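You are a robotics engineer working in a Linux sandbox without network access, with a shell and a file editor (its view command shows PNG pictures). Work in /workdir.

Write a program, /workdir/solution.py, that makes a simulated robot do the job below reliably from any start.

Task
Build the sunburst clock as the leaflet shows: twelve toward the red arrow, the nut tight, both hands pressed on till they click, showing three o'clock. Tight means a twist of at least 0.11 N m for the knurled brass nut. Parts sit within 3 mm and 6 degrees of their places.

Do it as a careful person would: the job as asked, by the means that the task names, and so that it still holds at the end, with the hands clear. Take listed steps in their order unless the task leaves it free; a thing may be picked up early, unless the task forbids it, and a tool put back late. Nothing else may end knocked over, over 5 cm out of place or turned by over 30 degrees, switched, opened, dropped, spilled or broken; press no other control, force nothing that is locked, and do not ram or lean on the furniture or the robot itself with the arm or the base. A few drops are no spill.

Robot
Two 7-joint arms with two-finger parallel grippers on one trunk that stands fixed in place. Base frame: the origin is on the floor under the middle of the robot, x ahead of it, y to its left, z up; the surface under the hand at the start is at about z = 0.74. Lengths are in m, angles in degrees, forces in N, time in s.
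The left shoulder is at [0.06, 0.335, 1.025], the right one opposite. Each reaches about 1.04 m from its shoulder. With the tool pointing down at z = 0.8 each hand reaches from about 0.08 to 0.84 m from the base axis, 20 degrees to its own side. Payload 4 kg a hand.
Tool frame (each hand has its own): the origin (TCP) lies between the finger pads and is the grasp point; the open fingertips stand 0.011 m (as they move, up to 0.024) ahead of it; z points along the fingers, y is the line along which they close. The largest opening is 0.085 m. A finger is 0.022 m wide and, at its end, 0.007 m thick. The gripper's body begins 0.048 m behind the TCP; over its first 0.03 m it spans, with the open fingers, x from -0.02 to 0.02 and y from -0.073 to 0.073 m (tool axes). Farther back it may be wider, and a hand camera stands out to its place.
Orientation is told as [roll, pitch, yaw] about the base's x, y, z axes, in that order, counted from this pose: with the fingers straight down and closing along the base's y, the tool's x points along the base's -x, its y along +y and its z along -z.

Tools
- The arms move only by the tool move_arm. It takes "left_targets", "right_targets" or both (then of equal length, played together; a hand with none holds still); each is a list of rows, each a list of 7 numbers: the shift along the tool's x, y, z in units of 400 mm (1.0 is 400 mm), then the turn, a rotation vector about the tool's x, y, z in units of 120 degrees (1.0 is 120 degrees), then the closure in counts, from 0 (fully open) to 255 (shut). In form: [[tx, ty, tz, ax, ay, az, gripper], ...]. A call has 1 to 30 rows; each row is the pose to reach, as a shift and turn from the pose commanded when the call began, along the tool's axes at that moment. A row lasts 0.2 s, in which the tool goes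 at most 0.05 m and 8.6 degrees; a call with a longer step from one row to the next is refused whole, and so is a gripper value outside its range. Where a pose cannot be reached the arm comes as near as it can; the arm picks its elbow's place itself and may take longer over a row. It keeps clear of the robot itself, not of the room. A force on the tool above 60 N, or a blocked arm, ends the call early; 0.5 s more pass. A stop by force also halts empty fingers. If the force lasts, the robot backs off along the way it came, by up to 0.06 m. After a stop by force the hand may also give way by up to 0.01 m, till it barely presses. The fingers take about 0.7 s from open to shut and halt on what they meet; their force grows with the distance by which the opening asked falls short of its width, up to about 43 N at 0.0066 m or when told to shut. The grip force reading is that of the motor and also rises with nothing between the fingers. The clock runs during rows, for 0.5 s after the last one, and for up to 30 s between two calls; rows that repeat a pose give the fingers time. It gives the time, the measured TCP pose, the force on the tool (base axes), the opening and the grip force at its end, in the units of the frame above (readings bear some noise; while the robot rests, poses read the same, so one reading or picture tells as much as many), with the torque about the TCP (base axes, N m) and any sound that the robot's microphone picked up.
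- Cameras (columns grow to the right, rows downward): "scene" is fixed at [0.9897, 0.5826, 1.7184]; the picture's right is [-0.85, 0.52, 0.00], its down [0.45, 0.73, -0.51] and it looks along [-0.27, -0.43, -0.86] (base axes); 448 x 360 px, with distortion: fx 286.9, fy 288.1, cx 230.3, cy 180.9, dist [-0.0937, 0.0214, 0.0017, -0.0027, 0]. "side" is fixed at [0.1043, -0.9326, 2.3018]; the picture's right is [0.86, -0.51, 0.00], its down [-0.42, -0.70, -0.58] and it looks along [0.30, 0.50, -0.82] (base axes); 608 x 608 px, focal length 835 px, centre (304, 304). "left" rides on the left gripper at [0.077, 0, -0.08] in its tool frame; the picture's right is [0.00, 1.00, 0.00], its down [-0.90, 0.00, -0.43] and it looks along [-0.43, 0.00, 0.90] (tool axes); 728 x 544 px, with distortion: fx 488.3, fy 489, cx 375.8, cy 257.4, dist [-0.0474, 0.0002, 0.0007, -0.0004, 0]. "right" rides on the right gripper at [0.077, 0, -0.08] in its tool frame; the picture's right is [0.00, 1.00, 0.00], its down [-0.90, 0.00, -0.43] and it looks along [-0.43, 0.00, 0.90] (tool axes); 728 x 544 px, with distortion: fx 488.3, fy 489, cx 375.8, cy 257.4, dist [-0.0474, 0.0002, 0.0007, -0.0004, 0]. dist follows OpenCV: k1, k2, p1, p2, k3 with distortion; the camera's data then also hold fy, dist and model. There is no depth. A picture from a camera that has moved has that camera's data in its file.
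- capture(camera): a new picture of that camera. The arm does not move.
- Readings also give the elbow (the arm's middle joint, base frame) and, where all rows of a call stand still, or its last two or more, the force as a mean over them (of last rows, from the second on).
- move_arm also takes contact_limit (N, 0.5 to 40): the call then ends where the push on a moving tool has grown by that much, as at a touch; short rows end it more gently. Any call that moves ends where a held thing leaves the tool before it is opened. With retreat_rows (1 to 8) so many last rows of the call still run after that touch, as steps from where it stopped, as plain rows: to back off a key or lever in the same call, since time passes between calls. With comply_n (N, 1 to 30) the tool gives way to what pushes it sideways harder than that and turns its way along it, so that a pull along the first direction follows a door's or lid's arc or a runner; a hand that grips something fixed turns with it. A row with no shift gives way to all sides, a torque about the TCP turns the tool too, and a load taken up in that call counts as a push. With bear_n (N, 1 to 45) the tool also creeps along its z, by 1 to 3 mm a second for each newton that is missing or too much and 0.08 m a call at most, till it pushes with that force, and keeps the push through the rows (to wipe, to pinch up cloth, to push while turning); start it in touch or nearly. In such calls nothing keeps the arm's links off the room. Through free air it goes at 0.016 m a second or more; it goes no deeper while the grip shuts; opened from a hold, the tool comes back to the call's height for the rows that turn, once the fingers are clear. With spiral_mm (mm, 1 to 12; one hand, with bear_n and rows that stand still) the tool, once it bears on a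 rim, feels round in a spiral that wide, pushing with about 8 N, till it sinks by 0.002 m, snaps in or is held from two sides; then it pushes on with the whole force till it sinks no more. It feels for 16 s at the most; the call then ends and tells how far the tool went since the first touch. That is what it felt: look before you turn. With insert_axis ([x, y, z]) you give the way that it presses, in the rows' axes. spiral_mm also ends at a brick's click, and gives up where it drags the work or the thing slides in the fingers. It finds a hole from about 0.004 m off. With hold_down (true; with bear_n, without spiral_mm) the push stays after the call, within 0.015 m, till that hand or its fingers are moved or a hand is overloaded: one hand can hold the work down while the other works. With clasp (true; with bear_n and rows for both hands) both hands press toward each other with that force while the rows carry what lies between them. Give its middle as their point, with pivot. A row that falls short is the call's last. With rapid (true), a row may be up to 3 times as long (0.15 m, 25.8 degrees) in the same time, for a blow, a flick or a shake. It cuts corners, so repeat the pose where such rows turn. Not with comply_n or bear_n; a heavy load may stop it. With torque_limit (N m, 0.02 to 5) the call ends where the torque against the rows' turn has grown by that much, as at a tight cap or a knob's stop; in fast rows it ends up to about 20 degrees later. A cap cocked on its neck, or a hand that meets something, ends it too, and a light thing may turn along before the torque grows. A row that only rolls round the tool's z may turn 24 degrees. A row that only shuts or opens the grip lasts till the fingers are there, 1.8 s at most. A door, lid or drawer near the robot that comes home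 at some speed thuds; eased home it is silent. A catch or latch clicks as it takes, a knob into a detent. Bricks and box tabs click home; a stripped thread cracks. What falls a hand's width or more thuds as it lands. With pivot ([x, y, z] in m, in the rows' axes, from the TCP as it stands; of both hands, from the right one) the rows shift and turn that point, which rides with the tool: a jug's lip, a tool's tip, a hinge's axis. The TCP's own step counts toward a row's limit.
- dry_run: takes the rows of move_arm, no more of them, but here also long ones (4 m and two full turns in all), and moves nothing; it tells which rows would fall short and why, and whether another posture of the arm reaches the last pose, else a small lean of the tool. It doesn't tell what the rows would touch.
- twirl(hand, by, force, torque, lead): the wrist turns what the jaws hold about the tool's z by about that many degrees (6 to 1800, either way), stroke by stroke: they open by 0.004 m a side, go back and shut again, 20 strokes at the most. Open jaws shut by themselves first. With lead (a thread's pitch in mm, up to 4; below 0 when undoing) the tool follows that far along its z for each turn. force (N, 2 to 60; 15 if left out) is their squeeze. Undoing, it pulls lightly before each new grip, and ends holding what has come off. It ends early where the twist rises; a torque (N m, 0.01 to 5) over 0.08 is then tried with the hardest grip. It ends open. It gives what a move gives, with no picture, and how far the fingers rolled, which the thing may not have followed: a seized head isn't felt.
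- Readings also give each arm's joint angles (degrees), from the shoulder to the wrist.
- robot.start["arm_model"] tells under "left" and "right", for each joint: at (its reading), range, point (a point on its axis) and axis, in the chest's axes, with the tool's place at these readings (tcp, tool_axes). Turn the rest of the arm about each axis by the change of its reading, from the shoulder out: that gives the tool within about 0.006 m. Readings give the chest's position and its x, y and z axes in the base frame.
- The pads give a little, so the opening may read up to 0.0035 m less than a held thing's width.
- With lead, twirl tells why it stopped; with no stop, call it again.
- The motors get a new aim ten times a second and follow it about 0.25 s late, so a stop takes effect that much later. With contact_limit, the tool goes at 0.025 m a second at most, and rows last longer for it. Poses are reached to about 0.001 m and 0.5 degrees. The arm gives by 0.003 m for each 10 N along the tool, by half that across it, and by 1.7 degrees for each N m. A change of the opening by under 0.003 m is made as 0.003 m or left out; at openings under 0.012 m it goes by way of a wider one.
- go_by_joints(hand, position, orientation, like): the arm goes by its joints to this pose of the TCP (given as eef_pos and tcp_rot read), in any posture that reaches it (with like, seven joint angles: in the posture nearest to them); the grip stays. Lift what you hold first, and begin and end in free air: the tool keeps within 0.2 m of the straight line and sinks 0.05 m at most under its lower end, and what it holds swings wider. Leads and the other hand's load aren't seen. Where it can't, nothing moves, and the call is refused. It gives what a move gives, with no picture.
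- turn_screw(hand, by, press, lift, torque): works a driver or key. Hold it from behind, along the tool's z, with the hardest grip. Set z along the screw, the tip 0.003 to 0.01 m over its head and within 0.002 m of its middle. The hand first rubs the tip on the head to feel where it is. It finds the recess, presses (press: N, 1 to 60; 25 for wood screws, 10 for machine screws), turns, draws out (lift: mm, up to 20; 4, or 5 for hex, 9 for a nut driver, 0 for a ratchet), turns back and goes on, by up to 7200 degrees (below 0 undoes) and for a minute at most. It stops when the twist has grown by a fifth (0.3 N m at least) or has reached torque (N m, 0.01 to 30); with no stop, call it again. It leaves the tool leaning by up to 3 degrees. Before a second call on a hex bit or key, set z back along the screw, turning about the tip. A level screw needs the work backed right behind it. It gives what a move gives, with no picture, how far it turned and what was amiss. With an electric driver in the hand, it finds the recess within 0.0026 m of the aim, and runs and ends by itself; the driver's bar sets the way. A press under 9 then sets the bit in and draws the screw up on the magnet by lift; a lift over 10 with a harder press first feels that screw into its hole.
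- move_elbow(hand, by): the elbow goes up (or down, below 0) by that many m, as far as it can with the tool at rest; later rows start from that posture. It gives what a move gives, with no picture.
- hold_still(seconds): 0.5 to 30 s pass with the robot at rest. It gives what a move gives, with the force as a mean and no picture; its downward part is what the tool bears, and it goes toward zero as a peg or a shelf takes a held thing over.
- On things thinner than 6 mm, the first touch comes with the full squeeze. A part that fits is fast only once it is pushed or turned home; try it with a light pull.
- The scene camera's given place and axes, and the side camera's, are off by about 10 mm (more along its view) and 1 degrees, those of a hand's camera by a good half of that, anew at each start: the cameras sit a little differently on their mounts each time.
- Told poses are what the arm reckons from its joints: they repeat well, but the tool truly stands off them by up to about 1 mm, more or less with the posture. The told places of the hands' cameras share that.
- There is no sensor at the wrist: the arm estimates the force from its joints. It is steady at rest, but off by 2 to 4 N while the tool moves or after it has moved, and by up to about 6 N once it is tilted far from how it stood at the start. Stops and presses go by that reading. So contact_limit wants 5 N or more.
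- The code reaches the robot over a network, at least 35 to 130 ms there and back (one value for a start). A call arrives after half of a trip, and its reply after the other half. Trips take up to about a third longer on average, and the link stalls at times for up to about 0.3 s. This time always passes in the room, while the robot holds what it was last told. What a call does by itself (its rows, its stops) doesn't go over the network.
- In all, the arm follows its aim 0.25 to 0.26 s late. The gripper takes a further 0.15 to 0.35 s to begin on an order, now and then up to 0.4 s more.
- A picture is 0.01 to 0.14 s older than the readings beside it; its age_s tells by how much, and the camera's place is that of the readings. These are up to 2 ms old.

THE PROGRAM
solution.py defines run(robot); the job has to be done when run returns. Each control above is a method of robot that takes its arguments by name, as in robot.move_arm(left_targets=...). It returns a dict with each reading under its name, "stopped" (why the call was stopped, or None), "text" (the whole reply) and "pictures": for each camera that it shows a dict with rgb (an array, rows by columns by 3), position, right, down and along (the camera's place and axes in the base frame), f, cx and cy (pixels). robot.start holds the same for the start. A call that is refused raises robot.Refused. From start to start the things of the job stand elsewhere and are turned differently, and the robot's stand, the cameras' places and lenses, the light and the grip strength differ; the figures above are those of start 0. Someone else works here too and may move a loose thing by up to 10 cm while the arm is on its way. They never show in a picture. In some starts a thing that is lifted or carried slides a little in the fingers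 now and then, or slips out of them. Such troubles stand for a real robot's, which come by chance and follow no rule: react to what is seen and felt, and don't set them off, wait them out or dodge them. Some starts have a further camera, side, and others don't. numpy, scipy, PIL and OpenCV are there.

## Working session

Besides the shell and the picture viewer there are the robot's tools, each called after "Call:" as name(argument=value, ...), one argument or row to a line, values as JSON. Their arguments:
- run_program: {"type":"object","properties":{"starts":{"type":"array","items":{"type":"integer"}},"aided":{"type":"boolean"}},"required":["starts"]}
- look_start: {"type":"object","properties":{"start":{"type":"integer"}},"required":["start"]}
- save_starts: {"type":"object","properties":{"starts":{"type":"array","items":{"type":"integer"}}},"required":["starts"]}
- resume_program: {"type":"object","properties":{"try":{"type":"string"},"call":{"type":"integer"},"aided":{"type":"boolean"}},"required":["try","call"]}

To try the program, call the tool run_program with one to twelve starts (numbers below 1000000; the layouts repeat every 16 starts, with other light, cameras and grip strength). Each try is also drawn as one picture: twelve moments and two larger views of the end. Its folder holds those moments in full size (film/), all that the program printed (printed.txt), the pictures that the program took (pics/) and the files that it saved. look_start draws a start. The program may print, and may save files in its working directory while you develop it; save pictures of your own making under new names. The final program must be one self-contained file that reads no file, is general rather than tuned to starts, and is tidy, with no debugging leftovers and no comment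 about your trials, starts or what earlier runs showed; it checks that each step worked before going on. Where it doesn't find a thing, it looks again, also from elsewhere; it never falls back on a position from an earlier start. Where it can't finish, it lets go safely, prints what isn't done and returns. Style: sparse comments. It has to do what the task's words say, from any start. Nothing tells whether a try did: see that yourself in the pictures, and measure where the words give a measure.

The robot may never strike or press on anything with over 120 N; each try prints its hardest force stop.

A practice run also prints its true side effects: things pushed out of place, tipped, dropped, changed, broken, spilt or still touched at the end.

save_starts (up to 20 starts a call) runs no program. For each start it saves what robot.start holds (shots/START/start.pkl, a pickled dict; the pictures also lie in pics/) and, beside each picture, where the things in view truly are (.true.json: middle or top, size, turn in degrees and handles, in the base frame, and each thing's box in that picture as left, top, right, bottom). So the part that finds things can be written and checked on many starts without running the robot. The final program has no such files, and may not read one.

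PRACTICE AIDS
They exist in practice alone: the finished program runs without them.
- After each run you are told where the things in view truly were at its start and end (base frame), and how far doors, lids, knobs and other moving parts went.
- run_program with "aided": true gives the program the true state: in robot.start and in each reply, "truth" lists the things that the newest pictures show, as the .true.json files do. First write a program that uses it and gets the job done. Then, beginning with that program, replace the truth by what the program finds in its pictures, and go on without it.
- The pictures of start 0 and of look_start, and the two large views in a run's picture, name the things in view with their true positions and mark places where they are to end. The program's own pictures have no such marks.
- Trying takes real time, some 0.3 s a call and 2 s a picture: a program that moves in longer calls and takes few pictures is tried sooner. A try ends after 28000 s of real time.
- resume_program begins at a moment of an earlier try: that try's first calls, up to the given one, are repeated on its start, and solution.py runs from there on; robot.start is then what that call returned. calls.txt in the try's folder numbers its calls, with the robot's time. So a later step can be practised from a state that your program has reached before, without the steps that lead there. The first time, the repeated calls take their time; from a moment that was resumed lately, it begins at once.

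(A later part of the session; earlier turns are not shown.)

```bash
cd /workdir; cat src/b_view.py
```

```text
# ---------------------------------------------------------------- pictures

def rows(x, ys, z, step):
    return np.vstack([box(x, (y, y), (z, z), step) for y in ys])


def rings(radii, z, n):
    return np.vstack([ring(r, z, n) for r in radii])


def stick_pattern(colour, half):
    inner = rows((half - 16, 2 - half), (-2.5, 2.5), 0, 6)
    end = rows((3 - half, 7 - half), (-2, 2), 0, 4), rows((-3 - half, -6 - half), (-2, 2), 0, 3)
    return [(colour, inner, rows((3 - half, half - 16), (y,), 0, 6)) for y in (-8.5, 8.5)] + [(colour, *end)]


def rest_pattern(half):
    inner = rows((6 - half, half - 6), (0, -47, 47, -93, 93), 5, half / 2)
    beside = np.vstack([box((half + 7,) * 2, (-95, 95), (5, 5), 13), rows((5 - half, half - 5), (108,), 5, 9)])
    return [('warm', inner, beside * (side, side, 1)) for side in (1, -1)]


def hand_pattern(colour, start, end, flank):
    return [(colour, ring(4.8, 5, 8), ring(11.5, 4, 14)[1:]),
            (colour, rows((start, end), (-1, 1), 0.8, 3), rows((start, end), (-flank, flank), 0.8, 3))]


def cap_pattern(colour, half, step):
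    cap, around = [ring(r, 0, 10) + (half - 6.5, 0, 0) for r in (3.5, 13)]
    return colour, cap, np.vstack([around, rows((half - 16, half - 56), (0,), 0, step)])


# For each kind of thing: colours, each with points that have it and points that do not.
PATTERNS = {
    'hub': [('warm', rings((25, 47, 64), -1, 16)[::-1], ring(80, -9, 36)),
            ('red', rows((32, 62), (0,), 0, 5), rows((32, 62), (-13, 13), 0, 10))],
    'rim': [('warm', rings((61, 66), 0, 24), ring(80, -5, 48))],
    'dial': [('gold', rings((10, 14), 8, 10), ring(25, 5, 16)),
             ('white', ring(30, 3, 16), ring(13, 8, 8)),
             ('red', rows((47, 50), (-1, 1), 3, 3), rows((48, 48), (-11, 11), 3, 1))],
    'bezel': [('braid', rings((61, 66), 6, 24), rings((50, 77), 6, 24))],
    'nut': [('warm', rings((7.5, 9.5), 5, 10), ring(16, 4, 16))],
    'red': hand_pattern('red', 15, 29, 8),
    'black': hand_pattern('dark', 20, 42, 7),
    'long': [*stick_pattern('gold', HALF['long']), cap_pattern('white', HALF['long'], 4)],
    'short': [cap_pattern('red', HALF['short'], 40), *stick_pattern('brown', HALF['short'])],
    'long rest': rest_pattern(49),
    'short rest': rest_pattern(33),
}
FLANKS = {'long': PATTERNS['long'][:2], 'short': PATTERNS['short'][1:3]}
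CAPS = {'long': PATTERNS['long'][3:], 'short': PATTERNS['short'][:1]}
ANY_TURN = np.arange(0, 360, 4.0)
# The step and the turns of a search, and the score that is enough.
SEARCH = {'hub': (6, ANY_TURN, 0.3), 'long rest': (6, ANY_TURN[:45], 0.35), 'short rest': (6, ANY_TURN[:45], 0.35),
          'dial': (3, ANY_TURN, 0.4), 'bezel': (3, [0], 0.5), 'long': (2.5, ANY_TURN, 0.4), 'short': (2, ANY_TURN, 0.4),
          'nut': (2, [0], 0.7), 'red': (1.5, ANY_TURN, 0.6), 'black': (2, ANY_TURN, 0.68)}
WORK_AREA = (430, 1000), (-650, 650)
FLAT = (5, 5, 0, 5, 0, 0)  # how far a pose may stray in x, y, z, yaw, roll and pitch


def ramp(x, low, high):
    return np.clip((x - low) / (high - low), 0, 1)


class Camera:
    def __init__(self):
        self.error = np.zeros(6)  # of its mount: shift and turn
        self.tint = None          # the colour that the table has in its pictures


class View:
    """A hand camera's picture, freed from distortion."""

    def __init__(self, picture, camera, tool, opening):
        self.K = np.array([[picture['f'], 0, picture['cx']], [0, picture.get('fy', picture['f']), picture['cy']], [0, 0, 1]])
        self.rgb = cv2.undistort(np.asarray(picture['rgb'], np.float32), self.K, np.array(picture.get('dist', np.zeros(5)), float))
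        self.camera, self.tool, self.opening = camera, tool, opening
        self.told = np.eye(4)
        self.told[:3, :3] = Rotation.from_matrix(np.array([picture[k] for k in ('right', 'down', 'along')]).T).as_matrix()
        self.told[:3, 3] = place(tool, CAMERA[None])[0]
        if camera.tint is None:
            colours = np.log(cv2.blur(self.rgb, (7, 7)) + 8).reshape(-1, 3)
            bluest = np.argsort(colours[:, 0] - colours[:, 2])[len(colours) // 20:len(colours) // 3]
            camera.tint = colours[bluest].mean(0) - colours[bluest].mean()

    @property
    def T(self):
        return self.told @ turned(self.camera.error[3:], self.camera.error[:3])

    def pixel(self, points, T=np.eye(4)):
        M = (self.K @ (inv(self.T) @ T)[..., :3, :]).astype(np.float32)
        h = M[..., :3] @ points.T.astype(np.float32) + M[..., 3:]
        return np.swapaxes(h[..., :2, :] / np.maximum(h[..., 2:, :], 1), -1, -2)

    def scale(self, T):
        """Pixels to the millimetre at a pose."""
        return self.K[0, 0] / max((inv(self.T) @ T)[2, 3], 50)

    def pick(self, image, uv):
        u, v = [np.clip(uv[..., k] + 0.5, 0, image.shape[1 - k] - 1).astype(np.int32) for k in (0, 1)]
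        return image[v, u]

    @cached_property
    def colours(self):
        """How much each pixel has of each colour, from 0 to 1."""
        r, g, b = np.moveaxis(np.log(cv2.GaussianBlur(self.rgb, (0, 0), 0.8) + 8) - self.camera.tint, -1, 0)
        rg, gb, light = r - g, g - b, (r + g + b) / 3
        shade = cv2.morphologyEx(cv2.blur(light, (7, 7)), cv2.MORPH_CLOSE, np.ones((75, 75))) - light
        grain = np.sqrt(np.abs(cv2.cornerMinEigenVal(np.float32(light), 9)))
        bleached = ramp(self.rgb[..., 1] - self.rgb[..., 2], 6, 20) * (self.rgb[..., 1] > 247)
        red, gold, grey = ramp(rg - gb, 0.15, 0.45), ramp(gb - rg, 0.25, 0.45), ramp(rg + gb, 0.55, 0.4)
        warm = np.maximum(ramp(gb, 0.17, 0.29), bleached) * (1 - red)
        dark = ramp(shade + 2 * np.clip(rg + gb, 0, 0.15), 0.35, 0.6) * grey
        return {'red': red, 'gold': gold, 'dark': dark, 'warm': warm, 'braid': warm * ramp(grain, 0.02, 0.045),
                'brown': 5 * ramp(rg + gb, 0.4, 1.4) * (1 - red) * (1 - gold),  # only its contrast tells it from wood
                'white': ramp(rg + gb, 0.08, 0.18) * grey * (1 - dark), 'table': ramp(rg + gb, 0.14, 0.08)}

    @cached_property
    def contrasts(self):
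        """For each colour, a picture in which it is brighter than its surroundings."""
        r, g, b = np.moveaxis(self.rgb * np.exp((-0.12, 0, 0.14) - self.camera.tint), -1, 0).astype(np.float32)
        return {'warm': r - b, 'gap': b - r, 'gold': g - b, 'red': r - g, 'brown': -b, 'dark': -g, 'white': np.minimum(r, b)}

    def open_area(self, covers=()):
        """The pixels that show neither the fingers nor any of these solids."""
        hidden = np.pad(np.zeros(np.subtract(self.rgb.shape[:2], 4), np.uint8), 2, constant_values=1)
        for points in [place(self.tool, finger) for finger in gripper(self.opening)] + list(covers):
            uv = self.pixel(points)
            if np.abs(uv).max() < 1e4:
                cv2.fillConvexPoly(hidden, cv2.convexHull(np.round(uv).astype(np.int32)), 1)
        return cv2.dilate(hidden, np.ones((5, 5))) == 0

    def match(self, pattern, poses, covers=()):
        """How well the picture agrees with the pattern at each pose, from 0 to about 1."""
        seen = self.open_area(covers)
        score = np.ones(len(poses))
        for colour, *sets in pattern:
            image = np.dstack([self.colours[colour] * seen, seen]).astype(np.float32)
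            left = np.flatnonzero(score > 0.1)
            for chosen in np.array_split(left, len(left) // 10000 + 1):
                inner, outer = [self.pick(image, self.pixel(points, poses[chosen])).mean(1) + (0, 1e-6) for points in sets]
                contrast = inner[:, 0] / inner[:, 1] - outer[:, 0] / outer[:, 1]
                score[chosen] *= np.interp(contrast, (0, 1, 3), (0, 1, 1.1)) * ramp(np.minimum(inner, outer)[:, 1], 0.1, 0.6)
        return np.where(score > 0.1, score, 0)

    def best(self, pattern, poses, covers=()):
        poses = poses.reshape(-1, 4, 4)
        score = self.match(pattern, poses, covers)
        good = poses[score >= 0.97 * score.max()]
        return score.max(), good[norm(good - good.mean(0), axis=(1, 2)).argmin()]

    def search(self, kind, z, covers=(), area=WORK_AREA):
        """Scores and poses of the things of a kind that seem to lie at that height."""
        step, turns, enough = SEARCH[kind]
        colour, inner, _ = PATTERNS[kind][0]
        x, y = grid(*[np.arange(*span, step) for span in area])
        uv = self.pixel(np.c_[x, y, np.full(len(x), z + inner[0, 2])])
        hit = self.pick(self.colours[colour] * self.open_area(covers), uv) > 0.6
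        poses = (pose(x[hit], y[hit], z)[:, None] @ pose(yaw=turns) @ pose(*-inner[0, :2])).reshape(-1, 4, 4)
        score = self.match(PATTERNS[kind], poses, covers)
        found = []
        while len(found) < 6 and score.size and score.max() > enough / 2:
            first = poses[score.argmax()]
            T = self.refine(SHAPES[kind], first, FLAT, covers)
            found.append((max(score.max(), *self.match(PATTERNS[kind], T[None], covers)), T))
            score[norm(at(poses) - at(first), axis=1) < 6 * step] = 0
        return [(score, T) for score, T in found if score > enough]

    def edges(self, pieces, T, width, covers=()):
        """For each piece: the points of its outline that are in sight, their normals, and the edges near them."""
        for k, (colour, points) in enumerate(pieces):
            if colour is None:
                continue
            uv = self.pixel(points, T)
            hull = cv2.convexHull(np.ascontiguousarray(uv), returnPoints=False)[:, 0]
            hull = np.r_[hull, hull[0]]
            sides = np.diff(uv[hull], axis=0)
            length = np.r_[0, np.cumsum(norm(sides, axis=1))]
            along = np.arange(0, length[-1], max(2.5, length[-1] / 200))
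            P = np.stack([np.interp(along, length, axis) for axis in points[hull].T], -1)
            tangent = sides[np.searchsorted(length, along, 'right') - 1]
            tangent /= norm(tangent, axis=1)[:, None]
            normal = tangent[:, ::-1] * (1, -1)

            offsets = np.arange(-width - 2, width + 2.1, 0.5)
            lines = self.pixel(P, T)[:, None] + offsets[:, None] * normal[:, None]
            profile = sum(cv2.remap(self.contrasts[colour], np.float32(lines + s * tangent[:, None]), None, cv2.INTER_LINEAR)
                          for s in (-1, 0, 1)) / 3
            fall = -2 * gaussian_filter1d(profile, 1.6, order=1, mode='nearest')
            others = [place(T, p) for j, (c, p) in enumerate(pieces) if j > k or j < k and c == colour]
            seen = self.pick(self.open_area([*covers, *others]), lines)
            i, j = np.arange(len(P)), (fall * seen)[:, 4:-4].argmax(1) + 4
            a, b, c = fall[i, j - 1], fall[i, j], fall[i, j + 1]
            edge = lines[i, j] + normal * (0.25 * (a - c) / np.minimum(a - 2 * b + c, -1e-6))[:, None]
            edge[(b < a) | (b < c) | (b < 3) | ~seen[i, j]] = np.nan
            yield np.c_[P, normal, edge][seen[:, len(offsets) // 2]]

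    def agreement(self, pieces, T):
        """The share of the outline along which an edge runs, for the piece that fits worst."""
        near = 0.6 * self.scale(T)
        shares = [np.mean(norm(self.pixel(e[:, :3], T) - e[:, 5:], axis=1) < near)
                  for e in self.edges(pieces, T, 2 * near) if len(e) > 25]
        return min(shares, default=0)

    def refine(self, pieces, T, spread, covers=(), reach=4, pivot=None):
        """The pose near T at which the outline fits best; it strays along and about the axes of the pivot."""
        pivot = T if pivot is None else pivot

        def scene(x):
            return [(self, pieces, pivot @ pose(*x) @ inv(pivot) @ T)]

        widths = np.geomspace(max(reach * self.scale(T), 3), 2.5, 3)
        return scene(adjust(scene, np.array(spread), widths, covers))[0][2]


def adjust(scene, spread, widths, covers=()):
    """Fits outlines to edges. scene(x) lists views with pieces and poses; spread is how far x is likely to stray."""
    x = np.zeros(len(spread))
    for width in widths:
        found = [np.vstack(list(view.edges(pieces, T, width, covers))) for view, pieces, T in scene(x * spread)]
        found = [e[np.isfinite(e[:, 5])] for e in found]

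        def misses(x):
            return np.concatenate([((view.pixel(e[:, :3], T) - e[:, 5:]) * e[:, 3:5]).sum(1)
                                   for (view, _, T), e in zip(scene(x * spread), found)])

        for _ in range(4):
            miss = misses(x)
            J = np.stack([(misses(x + 0.02 * e) - miss) / 0.02 for e in np.eye(len(x))], 1)
            JW = J.T / (1 + (miss / max(width / 4, 0.7)) ** 2) * min(1, 30 * len(found) / max(len(miss), 1))
            x = x - np.linalg.solve(JW @ J + np.eye(len(x)), JW @ miss + x)
    return x * spread


def calibrate(views, hub):
    """Finds the errors of the cameras' mounts, and with them the hub's true place."""
    cameras = list({view.camera: None for view in views})

    def scene(x):
        own = dict(zip(cameras, x[1:].reshape(-1, 8)))
        for camera in cameras:
            camera.error = own[camera][2:]
        return [(view, SHAPES['hub'][:1], moved(hub, (*own[view.camera][:2], x[0]))) for view in views]

    spread = np.array([20] + [20, 20, 7, 7, 7, 0.6, 0.6, 0.6] * len(cameras))
    return scene(adjust(scene, spread, (50, 30, 12, 6, 3)))[0][2]
```

```bash
cd /workdir; cat src/c_arm.py src/d_bench.py
```

```text
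# ---------------------------------------------------------------- the arms

STILL = np.zeros(6)


def counts(opening):
    return int(np.clip(255 * (1 - opening / OPEN), 0, 255))


class Link:
    """Passes calls on to the robot and keeps the newest readings."""

    def __init__(self, robot):
        self.robot, self.reply = robot, robot.start

    def call(self, name, **arguments):
        try:
            self.reply = getattr(self.robot, name)(**arguments)
        except self.robot.Refused as refusal:
            raise Trouble(f'{name} was refused: {refusal}')
        return self.reply


class Arm:
    def __init__(self, link, name):
        self.link, self.name = link, name
        self.side = 1 if name == 'left' else -1
        start = link.robot.start
        model = start['arm_model'][name]
        joints = 1000 * (np.array(model['point'] + [model['tcp']]) @ start['chest axes'] + start['chest position'])
        self.shoulder = joints[1]
        self.span = norm(joints[3] - joints[1]) + norm(joints[5] - joints[3])
        self.wrist = norm(joints[7] - joints[5])
        self.rest_pose = pose(400, 520 * self.side, 1020, 25 * self.side) @ DOWN
        self.mount = np.zeros(6)
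        self.closure = 0
        self.held = self.hold = None
        self.parked = False

    def read(self, name):
        return np.array(self.link.reply[f'{self.name}_{name}'], float)

    @property
    def tool(self):
        roll, pitch, yaw = self.read('tcp_rot')
        return pose(*1000 * self.read('eef_pos'), yaw, 0, pitch) @ pose(roll=roll) @ pose(yaw=180) @ DOWN

    @property
    def opening(self):
        return 1000 * float(self.read('opening'))

    def to_wrist(self, T):
        return at(T) - self.wrist * T[..., :3, 2] - self.shoulder

    def strain(self, T):
        """How awkward tool poses are; infinite where they are out of reach."""
        wrist = self.to_wrist(T)
        slack = self.span - norm(wrist, axis=-1)
        twist = np.abs(wrap(heading(T) - bearing(wrist)))
        cost = np.maximum(22 - slack, 0) / 8 + np.maximum(twist - 110, 0) / 25 + (tilt(T) / 14) ** 2
        return np.where((slack < 7) | (slack > 400) | (twist > 158), np.inf, cost)

    def reachable(self, T, slack=10):
        """The pose, leaned outward as far as it has to be."""
        for _ in range(60):
            wrist = self.to_wrist(T)
            if norm(wrist) < self.span - slack:
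                break
            lean = turned(np.array([wrist[1], -wrist[0], 0]) / norm(wrist[:2]))
            T = moved(lean @ moved(T, -at(T)), at(T))
        return T

    def path(self, start, goal, step, turn=8.0):
        """Poses along a straight way; the tool turns the way that its last joint allows."""
        last_joint = -self.side * self.read('joint angles')[6]
        ends = []
        for T, twist in ((start, last_joint), (goal, 0)):
            near = bearing(self.to_wrist(T)) + twist
            yaw = near + wrap(heading(T) - near)
            ends.append(np.r_[at(T), yaw, rotvec(T @ inv(pose(yaw=yaw) @ DOWN))[:2]])
        way = ends[1] - ends[0]
        n = int(max(norm(way[:3]) / step, norm(way[3:]) / turn)) + 1
        return np.array([turned((*s[4:], 0), s[:3]) @ pose(yaw=s[3]) @ DOWN
                         for s in np.linspace(ends[0], ends[1], n + 1)[1:]])

    def play(self, steps, closures=None, **options):
        """Plays steps (shift and turn in the tool's axes) and tells why they were stopped, if they were."""
        closures = closures or [self.closure] * len(steps)
        rows = [[*map(float, np.r_[step[:3] / 400, step[3:] / 120]), c] for step, c in zip(steps, closures)]
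        stopped = self.link.call('move_arm', **{f'{self.name}_targets': rows}, **options)['stopped']
        self.closure, self.parked = closures[-1], False
        if self.held and self.opening < WIDTH[self.held.kind] - 5:
            lost, self.held = self.held, None
            raise Trouble(f'a part slipped from the fingers ({NAMES[lost.kind]})')
        return stopped

    def move(self, goal, step=45, settle=0, **options):
        """Goes straight to the goal and tells whether something stopped it."""
        for _ in range(12):
            start = self.tool
            path = self.path(start, goal, min(step, 30) if self.held else step)
            steps = [np.r_[at(D), rotvec(D)] for D in inv(start) @ path[:20]]
            last = len(path) <= 20
            stopped = self.play(steps + steps[-1:] * (settle if last else 0), **options)
            if stopped or last:
                return bool(stopped)
        return True

    def arc(self, axis, angles, sink=0):
        """Steps that turn the tool about an upright axis, sinking evenly on the way."""
        start = self.tool
        drops = sink * angles / angles[-1]
        if tilt(start) < 1:
            return [np.array([0, 0, drop, 0, 0, -a]) for a, drop in zip(angles, drops)]
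        way = inv(start) @ pose(*axis[:2], -drops, angles) @ pose(*-axis[:2]) @ start
        return [np.r_[at(D), a * start[2, :3]] for a, D in zip(angles, way)]

    def go(self, goal, **options):
        """A move through free air, which has to arrive."""
        for _ in range(3):
            stopped = self.move(goal, **options)
            miss = inv(self.tool) @ goal
            if norm(at(miss)) < 3 and norm(rotvec(miss)) < 2:
                return
            if stopped and norm(self.read('contact_force')) > 15:
                break
        raise Trouble(f'the {self.name} arm did not get where it was sent')

    def rise(self, dz):
        self.go(self.reachable(raised(self.tool, dz), 5), step=20)

    def grip(self, opening):
        if counts(opening) != self.closure:
            self.play([STILL], [counts(opening)])

    def bear(self, force, rows, **options):
        """Pushes straight down with that force and gives the reply."""
        down = [float(v) for v in -self.tool[2, :3]]
        self.play([STILL] * rows, bear_n=force, insert_axis=down, **options)
        return self.link.reply

    def raise_elbow(self):
        if abs(self.read('joint angles')[2]) > 25:
            self.link.call('move_elbow', hand=self.name, by=0.2)

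    def look(self):
        picture = self.link.robot.capture(camera=self.name)['pictures'][self.name]
        return View(picture, self.tool, self.opening, self.mount)

    def view_pose(self, target, distance, yaw, pitch=25):
        """A pose in reach from which the camera looks at the target."""
        T = pose(yaw=yaw, pitch=-pitch) @ DOWN
        aim = CAMERA + distance * np.array([-sin(22), 0, cos(22)])
        for _ in range(6):
            T = self.reachable(moved(T, target - place(T, aim[None])[0]), 15)
        return T


# ---------------------------------------------------------------- what is where

KIT = {'long rest': 1, 'short rest': 1, 'dial': 1, 'bezel': 1, 'long': 4, 'short': 4, 'nut': 1, 'red': 1, 'black': 1}
DROOP = 3.3  # of a ray in its hole


def hanging(hole):
    """The pose of a fitted ray in the hub's frame."""
    return pose(yaw=hole) @ pose(HUB_RADIUS - HOLE_DEPTH / 2, 0, HOLE_Z, pitch=DROOP) @ pose(HALF[RAY_FOR[hole]] - HOLE_DEPTH / 2)


DRUM = lathe((72, -20), (72, 10))  # the hub with the bezel
SUNBURST = [(colour, place(hanging(hole), points)) for hole, kind in RAY_FOR.items() for colour, points in SHAPES[kind][:1]]
SPOKES = [('gold', *[np.vstack([place(pose(yaw=hole), rows((80, 140), ys, -14, 10)) for hole in HOLES['long']])
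                     for ys in ((-3, 3), (-8.5, 8.5))])]


class Bench:
    def __init__(self):
        self.table = 740.0
        self.hub = None
        self.loose = []    # what lies about, the rays' rests included
        self.fitted = {}   # what sits on the hub: rays by the angle of their hole, other parts by kind
        self.fast = set()  # what is screwed or pressed tight
        self.bare = np.zeros(Relief.SIZE, bool)

    def home(self, key):
        if key in SEAT:
            return self.hub.T @ pose(z=(SEAT if key in self.fast else LOOSE)[key], yaw=POINTS_TO.get(key, 0))
        return self.hub.T @ pose(yaw=key) @ pose(HUB_RADIUS - HOLE_DEPTH + HALF[RAY_FOR[key]], 0, HOLE_Z)

    def misfit(self, key):
        """A fitted part's pose, counted from its place."""
        return inv(self.home(key)) @ self.fitted[key].T

    def relief(self, *without, more=()):
        things = [self.hub, *self.loose, *self.fitted.values(), *more]
        return Relief([t for t in things if t and t not in without], self.table)

    def lying(self, kind):
        return [t for t in self.loose if t.kind == kind]

    def lacking(self, kind):
        return KIT[kind] - sum(t.kind == kind for t in [*self.loose, *self.fitted.values()])

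    def in_slot(self, T):
        for rest in self.lying('long rest') + self.lying('short rest'):
            x, y, _ = at(inv(rest.T) @ T)
            if abs(x) < 20 and np.abs(np.subtract(SLOTS, y)).min() < 9 and abs(sin(yaw_of(T) - yaw_of(rest.T))) < 0.12:
                return True
        return False

    def covers(self, *without):
        """The known solids that could be mistaken for a part; a part may lie on the flat ones."""
        return [points for t in [self.hub, *self.fitted.values(), *self.loose] if t not in without and 'rest' not in t.kind
                for points in t.solids()[t.kind in ('hub', 'dial'):]]

    def sightings(self, views, kind, *without, area=WORK_AREA):
        """Poses of the unknown things of a kind that the views show, the surest first."""
        covers = self.covers(*without) + (self.hub.solids() if 'rest' in kind else [])
        z = self.table + (REST_Z if kind in HALF else 0)
        found = [(score - norm(at(view.T) - at(T)) / 3000, view, T) for view in views
                 for level in ((z, z + HUB_HEIGHT) if kind in ('dial', 'bezel') else (z,))
                 for score, T in view.search(kind, level, covers, area)]
        relief, poses = self.relief(*without), []
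        for _, view, T in sorted(found, key=lambda f: -f[0]):
            T = self.lay(view, kind, T, relief, covers)
            if all(norm((at(T) - at(other))[:2]) > 12 for other in poses):
                poses.append(T)
        return poses

    def lay(self, view, kind, T, relief, covers):
        """Moves a pose along the line of sight to where the thing is borne."""
        if 'rest' in kind or kind in HALF and self.in_slot(T):
            return T
        sight = at(T) - at(view.T)
        heights = self.table + np.arange(70, -0.1, -0.5) + 6.7 * (kind in HALF)
        poses = moved(np.tile(T, (len(heights), 1, 1)), sight * (heights[:, None] - T[2, 3]) / sight[2])
        foot = rows((-15, 15), (0,), -6.7, 3) if kind in HALF else ring(40 if kind == 'bezel' else 0, 0, 12)
        T = poses[np.argmax(relief.clearance(poses, foot, 0) < 0.1)]
        perched = foot[0, 2] + T[2, 3] > self.table + 1
        return view.refine(SHAPES[kind], T, (5, 5, 8, 5, 0, 10) if perched and kind in HALF else FLAT, covers)

    def take_stock(self, views):
        self.loose = []
        for kind in KIT:
            if self.lacking(kind):
                self.loose += [Thing(kind, T) for T in self.sightings(views, kind)[:self.lacking(kind)]]
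        cells = np.c_[np.argwhere(np.ones(Relief.SIZE)) + Relief.CORNER, np.full(self.bare.size, self.table)]
        for view in views:
            table = cv2.medianBlur(np.uint8(view.colours['table'] > 0.5), 21) & view.open_area()
            self.bare |= view.pick(table, view.pixel(cells)).reshape(Relief.SIZE) > 0

    def find_again(self, view, thing, within):
        """Updates the pose of a loose thing and tells whether the view shows it."""
        area = [(c - within - 70, c + within + 70) for c in at(thing.T)[:2]]
        near = [T for T in self.sightings([view], thing.kind, thing, area=area) if norm((at(T) - at(thing.T))[:2]) < within]
        if near:
            T = min(near, key=lambda T: norm(at(T) - at(thing.T))) if thing.kind in HALF else near[0]
            thing.T = pose(*at(T), yaw_of(thing.T)) if thing.kind in ('nut', 'bezel') else T
        return bool(near)

    def check_clock(self, view):
        """Sees where the hub stands and what sits on it."""
        before = self.hub.T
        score, T = view.best(PATTERNS['rim'], before @ pose(*grid(*[np.arange(-100, 101, 2)] * 2)))
        if score < 0.3:
            raise Trouble('the hub is not where it was')
        turns = T @ pose(yaw=np.arange(-40, 40.1, 0.5))
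        if 'dial' in self.fitted:  # it hides the arrow
            T = view.best(SPOKES, turns)[1]
            self.hub.T = view.refine(SUNBURST + [('gold', SHAPES['dial'][2][1])], T, FLAT, [place(T, DRUM)])
        else:
            self.hub.T = view.refine(SHAPES['hub'], view.best(PATTERNS['hub'][1:], turns)[1], FLAT)
        for thing in self.fitted.values():
            thing.T = self.hub.T @ inv(before) @ thing.T
        for key in [*RAY_FOR, 'dial', 'bezel', 'red', 'black']:
            sure = key in self.fast or key == 'dial' and 'nut' in self.fitted
            T = self.see_ray(view, key) if key in RAY_FOR else self.see_part(view, key, sure)
            if T is not None:
                self.fitted[key] = Thing(RAY_FOR.get(key, key), T)
            elif not sure:
                self.fitted.pop(key, None)

    def see_ray(self, view, hole):
        kind, drum = RAY_FOR[hole], [place(self.hub.T, DRUM)]
        score, T = view.best(FLANKS[kind], self.hub.T @ pose(yaw=np.arange(-2, 2.1, 0.5)) @ hanging(hole), drum)
        if score < 0.25:
            return None
        score, capped = view.best(CAPS[kind], T @ pose(np.arange(-5, 26.0)), drum)
        if score < 0.4:
            return self.fitted[hole].T if hole in self.fitted else None
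        return view.refine(SHAPES[kind], capped, (4, 1, 0, 1, 0, 0), drum)

    def see_part(self, view, kind, sure):
        if kind == 'bezel':
            score, T = view.best(PATTERNS[kind], self.home(kind) @ pose(*grid(*[np.arange(-6, 7)] * 2)))
            return view.refine(SHAPES[kind][:1], T, (3, 3, 0, 0, 0, 0)) if score > 0.4 else None
        above = [points for key, t in self.fitted.items() if SEAT.get(key, 0) > SEAT[kind] for points in t.solids()]
        poses = self.home(kind) @ pose(*grid((-1, 0, 1), (-1, 0, 1), 0, np.arange(0, 360, 2)))
        score, T = view.best(PATTERNS[kind][-1:] if sure else PATTERNS[kind], poses, above)
        return view.refine(SHAPES[kind], T, (1, 1, 0, 3, 0, 0), above, reach=2) if score > 0.45 else None

    def find_held(self, view, thing, hold):
        """The pose of a held part in the tool's frame; None if it has slid too far to go on with."""
        grip = view.tool @ pose(z=tip_z(view.opening) - 5)
        T, pieces = view.tool @ hold, SHAPES[thing.kind]
        seen = view.refine(pieces, T, (2, 0.7, 0.7, 1.5, 0.5, 1.5), pivot=grip, reach=5)
        change = inv(T) @ seen
        if view.agreement(pieces, seen) > 0.4 and norm(at(change)) < 6 and tilt(change) < 4:
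            return inv(view.tool) @ seen
```

```bash
cd /workdir; cat src/e_job.py
```

```text
# ---------------------------------------------------------------- the job

TORQUE = 0.17  # N m; the margin over 0.11 covers the error of the arm's reading


class Plan:
    def __init__(self, cost=np.inf, thing=None, arm=None, grasp=None, opening=None, goal=None):
        self.cost, self.thing, self.arm, self.grasp, self.opening, self.goal = cost, thing, arm, grasp, opening, goal


class Job:
    def __init__(self, robot):
        self.link = Link(robot)
        self.arms = [Arm(self.link, 'left'), Arm(self.link, 'right')]
        self.table = 740.0
        self.hub = None
        self.loose = []   # what lies on the table, the ray rests included
        self.fitted = {}  # what sits on the hub: rays by the angle of their hole, other parts by kind
        self.fast = set()
        self.seen_by = None

    # ------------------------------------------------------------ where things belong

    def home(self, key):
        if key in SEAT:
            return self.hub.T @ pose(z=(SEAT if key in self.fast else LOOSE)[key], yaw=POINTS_TO.get(key, 0))
        kind = 'long' if key in HOLES['long'] else 'short'
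        return self.hub.T @ pose(yaw=key) @ pose(HUB_RADIUS - HOLE_DEPTH + HALF[kind], 0, HOLE_Z)

    def all_rays(self):
        return [Thing(kind, self.home(hole)) for kind in HOLES for hole in HOLES[kind]]

    def relief(self, *without, more=()):
        things = [self.hub, *self.loose, *self.fitted.values(), *more]
        return Relief([t for t in things if t and t not in without], self.table)

    def lying(self, kind):
        return [t for t in self.loose if t.kind == kind]

    # ------------------------------------------------------------ planning

    def choose(self, thing, goals, extra, approach, relief=None, best=None):
        """The easiest way to take the thing to one of the goals, coming from the approach's side."""
        best = best or Plan()
        relief = relief or self.relief(thing)
        G, base = GRASPS[thing.kind]
        width = WIDTH[thing.kind]
        picks, puts = thing.T @ G, goals[:, None] @ G
        holding = hand_points(width, width + 9)
        for arm in self.arms:
            cost = base + arm.strain(raised(picks, 20)) + extra[:, None]
            cost = cost + np.maximum(arm.strain(puts), arm.strain(moved(puts, approach)))
            used = cost.min(0) < best.cost
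            room = np.zeros((2, len(G)))
            for k, (gap, fine) in enumerate(((18, 0), (9, 2))):
                room[k, used] = fine + relief.crowding(picks[used], hand_points(width, width + gap))
            cost += room.min(0)
            order = np.argsort(cost, None)
            for first in range(0, len(order), 150):
                i, j = np.unravel_index(order[first:first + 150], cost.shape)
                if not cost[i[0], j[0]] < best.cost:
                    break
                total = cost[i, j] + np.maximum(*[relief.crowding(moved(puts[i, j], share * np.array(approach)), holding)
                                                  for share in (0, 0.8)])
                k = total.argmin()
                if total[k] < best.cost:
                    best = Plan(total[k], thing, arm, G[j[k]], width + (18, 9)[room[:, j[k]].argmin()], goals[i[k]])
        return best

    def plan_ray(self, kind, hole):
        home = self.home(hole)
        roll, short = grid(range(-45, 46, 5), (0, 6, 11))
        out = home[:3, 0] * (HOLE_DEPTH + 8)
        best = Plan()
        for ray in sorted(self.lying(kind), key=lambda t: norm(at(t.T) - at(home))):
            way = np.array([home, moved(home, out)])
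            if self.relief(ray, self.hub).clearance(way, ray.points(), 2).min() > 0.5:
                # Rays that the sunburst will stand over go first.
                delay = min(norm(place(ray.T, ray.points()) - at(self.hub.T), axis=1).min(), 230) / 12
                best = self.choose(ray, home @ pose(short, roll=roll), delay + np.minimum(short, 1) * 5 + short / 2, out, best=best)
        return best

    def covered(self, thing, rays):
        points = place(thing.T, thing.points())
        return Relief(rays, self.table).clearance(np.eye(4), points * (1, 1, 0), 5) < -self.table - 1

    def free_spots(self, thing):
        """Places on the bare table outside the sunburst, the nearest first."""
        free = self.bare & (self.relief(thing).z < self.table + 0.5)
        free = cv2.circle(free.astype(np.uint8), tuple(int(v) for v in (at(self.hub.T)[:2] - Relief.CORNER)[::-1]), 160, 0, -1)
        room = cv2.distanceTransform(free, cv2.DIST_L2, 5)[::10, ::10]
        middle = thing.points().mean(0)
        size = norm((thing.points() - middle)[:, :2], axis=1).max()
        spots = np.argwhere(room > max(size + 8, 35)) * 10 + Relief.CORNER - place(thing.T, middle[None])[0, :2]
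        spots = spots[np.argsort(norm(spots, axis=1))]
        return np.c_[spots, np.zeros(len(spots))]

    # ------------------------------------------------------------ moving about

    def use(self, arm):
        for other in self.arms:
            if other is not arm and not other.parked:
                self.travel(other, other.rest_pose)
                other.raise_elbow()
                other.parked = True

    def travel(self, arm, goal, settle=0):
        """Up, across and down; a held part stays low, an empty hand clears everything."""
        start = arm.tool
        points = hand_points(arm.opening)
        level = self.table + 125
        if arm.held:
            points = np.vstack([points, place(arm.hold, arm.held.points())])
            level = min(start[2, 3], goal[2, 3])
        relief = self.relief(arm.held)
        for _ in range(30):
            up, over = [arm.reachable(raised(T, level - T[2, 3])) if T[2, 3] < level else T for T in (start, goal)]
            if relief.clearance(np.array([up, *arm.path(up, over, 8)]), points, 10).min() > 7:
                break
            level += 6
        if up is not start:
            arm.go(up, step=25)
        if over is not goal:
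            arm.go(over)
        arm.go(goal, settle=settle)

    def look_from(self, arm, T):
        self.use(arm)
        arm.grip(OPEN)
        self.travel(arm, T, settle=3)
        return arm.look()

    def take(self, plan, close=True):
        thing, arm = plan.thing, plan.arm
        self.use(arm)
        arm.raise_elbow()
        self.travel(arm, arm.reachable(raised(thing.T @ plan.grasp, 75)), settle=3)
        arm.grip(max(plan.opening, 50))
        before = place(thing.T @ plan.grasp, np.zeros((1, 3)))
        self.find_again(arm.look(), thing)
        T = thing.T @ plan.grasp
        if norm(at(T) - before) > 6:
            raise Moved()
        arm.grip(plan.opening)
        arm.go(arm.reachable(raised(T, 28), 5))
        for height in (8, 0):
            arm.move(raised(T, height), step=5, contact_limit=8)
            if arm.tool[2, 3] > T[2, 3] + height + 2.5:
                raise Trouble(f'the fingers met something on the way down ({NAMES[thing.kind]})')
        if not close:
            return
        arm.grip(0)
        if abs(arm.opening - WIDTH[thing.kind]) > 2.5:
            raise Trouble(f'the grip missed ({NAMES[thing.kind]})')
        arm.held = thing
        arm.hold = moved(inv(plan.grasp), at(inv(arm.tool) @ T) * (1, 0, 1))
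        if thing in self.loose:
            self.loose.remove(thing)

    def carry(self, arm, goal):
        """Takes the held part to a pose in free air, and sees how it lies in the fingers there."""
        self.travel(arm, arm.reachable(goal @ inv(arm.hold), 5), settle=3)
        self.find_held(arm)

    def let_go(self, arm):
        thing, arm.held = arm.held, None
        thing.T = arm.tool @ arm.hold
        arm.grip(WIDTH[thing.kind] + 9)
        arm.rise(30)
        return thing

    def set_down(self, arm, goal):
        self.carry(arm, raised(goal, 12))
        arm.move(raised(goal, -1.5) @ inv(arm.hold), step=4, contact_limit=5)
        self.loose.append(self.let_go(arm))

    # ------------------------------------------------------------ the steps; each tells when it is done

    def make_room(self):
        rays = self.all_rays()
        for thing in self.loose:
            if thing.kind in SEAT and (self.covered(thing, rays) or self.plan_part(thing, rays).cost > 40):
                self.put_aside(thing)
                return False
        return True

    def plan_aside(self, thing):
        spots = self.free_spots(thing)[:400:8]
        plan = self.choose(thing, np.array([moved(thing.T, s) for s in spots]), norm(spots, axis=1) / 20, (0, 0, 15))
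        if not plan.arm:
            raise Trouble(f'no way to move a part aside ({NAMES[thing.kind]})')
        return plan

    def put_aside(self, thing):
        plan = self.plan_aside(thing)
        self.take(plan)
        self.set_down(plan.arm, plan.goal)

    def add_rays(self, kind):
        for hole in HOLES[kind]:
            if hole in self.fitted and (inv(self.home(hole)) @ self.fitted[hole].T)[0, 3] > 2:
                self.push_home(hole)
                return False
        plans = {hole: self.plan_ray(kind, hole) for hole in HOLES[kind] if hole not in self.fitted}
        if not plans:
            return True
        possible = [hole for hole in plans if plans[hole].arm]
        if not possible:
            raise Trouble(f'no ray can be taken to its hole ({NAMES[kind]})')
        hole = max(possible, key=lambda hole: plans[hole].cost)
        self.insert(plans[hole], hole)
        return False

    def insert(self, plan, hole):
        arm = plan.arm
        in_hole = inv(self.home(hole)) @ plan.goal
        if self.seen_by is not arm:
            self.inspect(arm)
        self.take(plan)
        goal = self.home(hole) @ in_hole
        depth = HOLE_DEPTH - in_hole[0, 3]

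        def tool_at(deep):
            return goal @ pose(depth - deep) @ inv(arm.hold)

        self.carry(arm, raised(goal @ pose(depth + 8), 14))
        arm.move(tool_at(-8), step=5, contact_limit=8)
        if norm(at(arm.tool) - at(tool_at(-8))) > 3:
            raise Trouble('a ray met something in front of its hole')
        arm.move(tool_at(-2), step=3, settle=2)
        free = arm.read('contact_force')
        arm.move(tool_at(7), step=3, settle=2)
        if (arm.read('contact_force') - free) @ goal[:3, 0] > 3.5:
            arm.move(tool_at(-8), step=5)
            raise Trouble('a ray missed its hole')
        arm.move(tool_at(depth + 2.5), step=4, settle=1)
        self.fitted[hole] = self.let_go(arm)
        self.inspect(arm)

    def push_home(self, hole):
        ray = self.fitted[hole]
        plan = self.choose(ray, self.home(hole)[None], np.zeros(1), (0, 0, 0))
        if not plan.arm:
            raise Trouble('a ray cannot be pushed home')
        self.take(plan)
        out = (inv(self.home(hole)) @ ray.T)[0, 3]
        plan.arm.move(moved(plan.arm.tool, -(out + 2.5) * self.home(hole)[:3, 0]), step=3, settle=1)
        self.let_go(plan.arm)
        self.inspect(plan.arm)

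    def plan_part(self, thing, more=()):
        turns = np.arange(-180, 180, 15)
        extra = np.minimum(np.abs(turns), 1) * 2 + np.abs(turns) / 90 if thing.kind in POINTS_TO else 0 * turns
        relief = self.relief(thing, more=more)
        above = 20 if thing.kind == 'bezel' else PIN_TOP + 4 - LOOSE[thing.kind]
        return self.choose(thing, self.home(thing.kind) @ pose(yaw=turns), extra, (0, 0, above), relief)

    def put_on(self, kind):
        if not self.lying(kind):
            raise Trouble(f'a part was not found ({NAMES[kind]})')
        thing = self.lying(kind)[0]
        plan = self.plan_part(thing)
        if not plan.arm:
            raise Trouble(f'a part is out of reach ({NAMES[kind]})')
        arm = plan.arm
        turn = inv(self.home(kind)) @ plan.goal
        if self.seen_by is not arm:
            self.inspect(arm)
        self.take(plan)
        goal = self.home(kind) @ turn
        above = 12 if kind == 'bezel' else PIN_TOP + 3 - LOOSE[kind]
        self.carry(arm, raised(goal, above + 8))
        T = goal @ inv(arm.hold)
        arm.move(raised(T, above), step=5)
        for _ in range(4):
            arm.move(raised(T, -1.5), step=4, contact_limit=5)
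            if arm.tool[2, 3] < T[2, 3] + 2:
                break
            arm.bear(9, 3, spiral_mm=4)
            T = moved(T, (at(arm.tool) - at(T)) * (1, 1, 0))
        else:
            raise Trouble(f'a part did not go on ({NAMES[kind]})')
        self.fitted[kind] = self.let_go(arm)
        self.inspect(arm)

    def turn_error(self, kind):
        return wrap(yaw_of(self.home(kind)) - yaw_of(self.fitted[kind].T))

    def turn(self, kind):
        """Grips a part on the shaft and turns it toward its place, as far as one grip allows."""
        thing, error = self.fitted[kind], self.turn_error(kind)
        shares = np.array([1, 1 / 2, 1 / 3, 1 / 4] if abs(error) > 30 else [1])
        plan = self.choose(thing, thing.T @ pose(yaw=error * shares), 3 / shares, (0, 0, 0))
        if not plan.arm:
            raise Trouble(f'a part cannot be turned ({NAMES[kind]})')
        share = wrap(yaw_of(plan.goal) - yaw_of(thing.T)) / (error or 1) if abs(error) > 30 else 1
        self.take(plan)
        arm = plan.arm
        by = error * share + wrap(self.turn_error(kind) - error)
        self.swing(arm, at(thing.T), by)
        return arm, abs(share) > 0.99

    def swing(self, arm, axis, by):
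        twist = wrap(heading(arm.tool) - bearing(arm.to_wrist(arm.tool)))
        by = wrap(twist + by) - twist
        parts = int(abs(by) / 200) + 1
        for _ in range(parts):
            steps = arm.arc(axis, np.linspace(0, by / parts, int(abs(by) / parts / 8) + 2)[1:])
            arm.play(steps + steps[-1:])

    def add_dial(self):
        if 'dial' not in self.fitted:
            self.put_on('dial')
        elif abs(self.turn_error('dial')) > 1.5:
            arm, _ = self.turn('dial')
            self.let_go(arm)
            self.inspect(arm)
        else:
            return True
        return False

    def add_bezel(self):
        if 'bezel' not in self.fitted:
            self.put_on('bezel')
            return False
        return True

    def add_nut(self):
        if 'nut' not in self.fitted:
            self.put_on('nut')
        elif 'nut' not in self.fast:
            self.screw()
        else:
            return True
        return False

    def plan_strokes(self, nut):
        """The most upright grip from which an arm can turn the nut, and how far a stroke goes."""
        for pitch, stroke in [(0, 276)] + [(p, s) for p in (3, 5, 8, 12, 16, 20, 25) for s in (96, 72)]:
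            for arm in sorted(self.arms, key=lambda arm: norm(at(nut.T) - arm.shoulder)):
                turns = bearing(at(nut.T) - arm.shoulder) - yaw_of(nut.T) + np.array([0.5, 0, -0.5]) * stroke
                G = boss_grasp('nut', turns, pitch)
                if np.isfinite(arm.strain(nut.T @ G)).all():
                    return Plan(0, nut, arm, raised(G[0], SEAT['nut'] - LOOSE['nut']), 38, nut.T), stroke
        raise Trouble('the nut is out of reach')

    def screw(self):
        """Runs the nut down with a light grip, which slips at the seat, then tightens it with a hard one."""
        nut = self.fitted['nut']
        plan, stroke = self.plan_strokes(nut)
        arm = plan.arm
        self.take(plan, close=False)
        light, free = counts(WIDTH['nut'] - 4), counts(WIDTH['nut'] + 9)
        for turns in (6.3, 1.5, 1.5, 1.5):
            for _ in range(int(np.ceil(turns * 360 / stroke))):
                steps = arm.arc(at(nut.T), np.linspace(0, -stroke, 13)[1:], stroke / 360)
                if arm.play([STILL, *steps, steps[-1], steps[-1], *steps[-2::-1], STILL], [light] * 14 + [free] * 13):
                    raise Trouble('the nut could not be turned')
            if self.tighten(arm, nut) and self.tighten(arm, nut):
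                self.fast.add('nut')
                break
        arm.rise(30)
        self.inspect(arm)

    def tighten(self, arm, nut):
        start = arm.tool
        arm.grip(0)
        stopped = arm.play(arm.arc(at(nut.T), np.linspace(0, -60, 21)[1:]), torque_limit=TORQUE)
        print('  tighten', round(float(wrap(heading(arm.tool) - heading(start)))), arm.read('moment'), arm.read('grasp_force'), bool(stopped))
        arm.grip(WIDTH['nut'] + 9)
        arm.go(start)
        return bool(stopped)

    def add_hand(self, kind):
        if kind not in self.fitted:
            self.put_on(kind)
        elif kind not in self.fast or abs(self.turn_error(kind)) > 4:
            arm, there = self.turn(kind)
            if there and kind not in self.fast:
                if 'snap' in arm.bear(27, 12)['text']:
                    self.fast.add(kind)
                arm.bear(2, 10)
            self.let_go(arm)
            self.inspect(arm)
        else:
            return True
        return False

    # ------------------------------------------------------------ the whole

    def recover(self):
        for arm in self.arms:
            if arm.held:
                thing = arm.held
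                thing.T = arm.tool @ arm.hold
                arm.rise(15)
                spot = self.free_spots(thing)[0]
                goal = moved(thing.T, spot)
                goal[2, 3] = self.table + (7 if thing.kind in HALF else 0)
                self.set_down(arm, goal)
            if arm.closure and arm.tool[2, 3] < self.table + 120:
                arm.grip(min(arm.opening + 10, OPEN))
                arm.rise(40)
        self.inspect()
        self.survey()

    def work(self, step, *arguments, tries=3):
        failures = 0
        for _ in range(tries + (9 if step == self.add_rays else 3)):
            try:
                if step(*arguments):
                    return
            except Moved:
                pass
            except Trouble as trouble:
                print('Trying again:', trouble)
                failures += 1
                if failures == tries:
                    break
                self.recover()
        raise Trouble('a step did not succeed')

    def build(self):
        self.prepare()
        self.work(self.make_room)
        for kind in HOLES:
            self.work(self.add_rays, kind)
        self.work(self.add_dial)
        self.work(self.add_bezel)
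        self.work(self.add_nut)
        for kind in ('red', 'black'):
            self.work(self.add_hand, kind)
        self.use(None)
```

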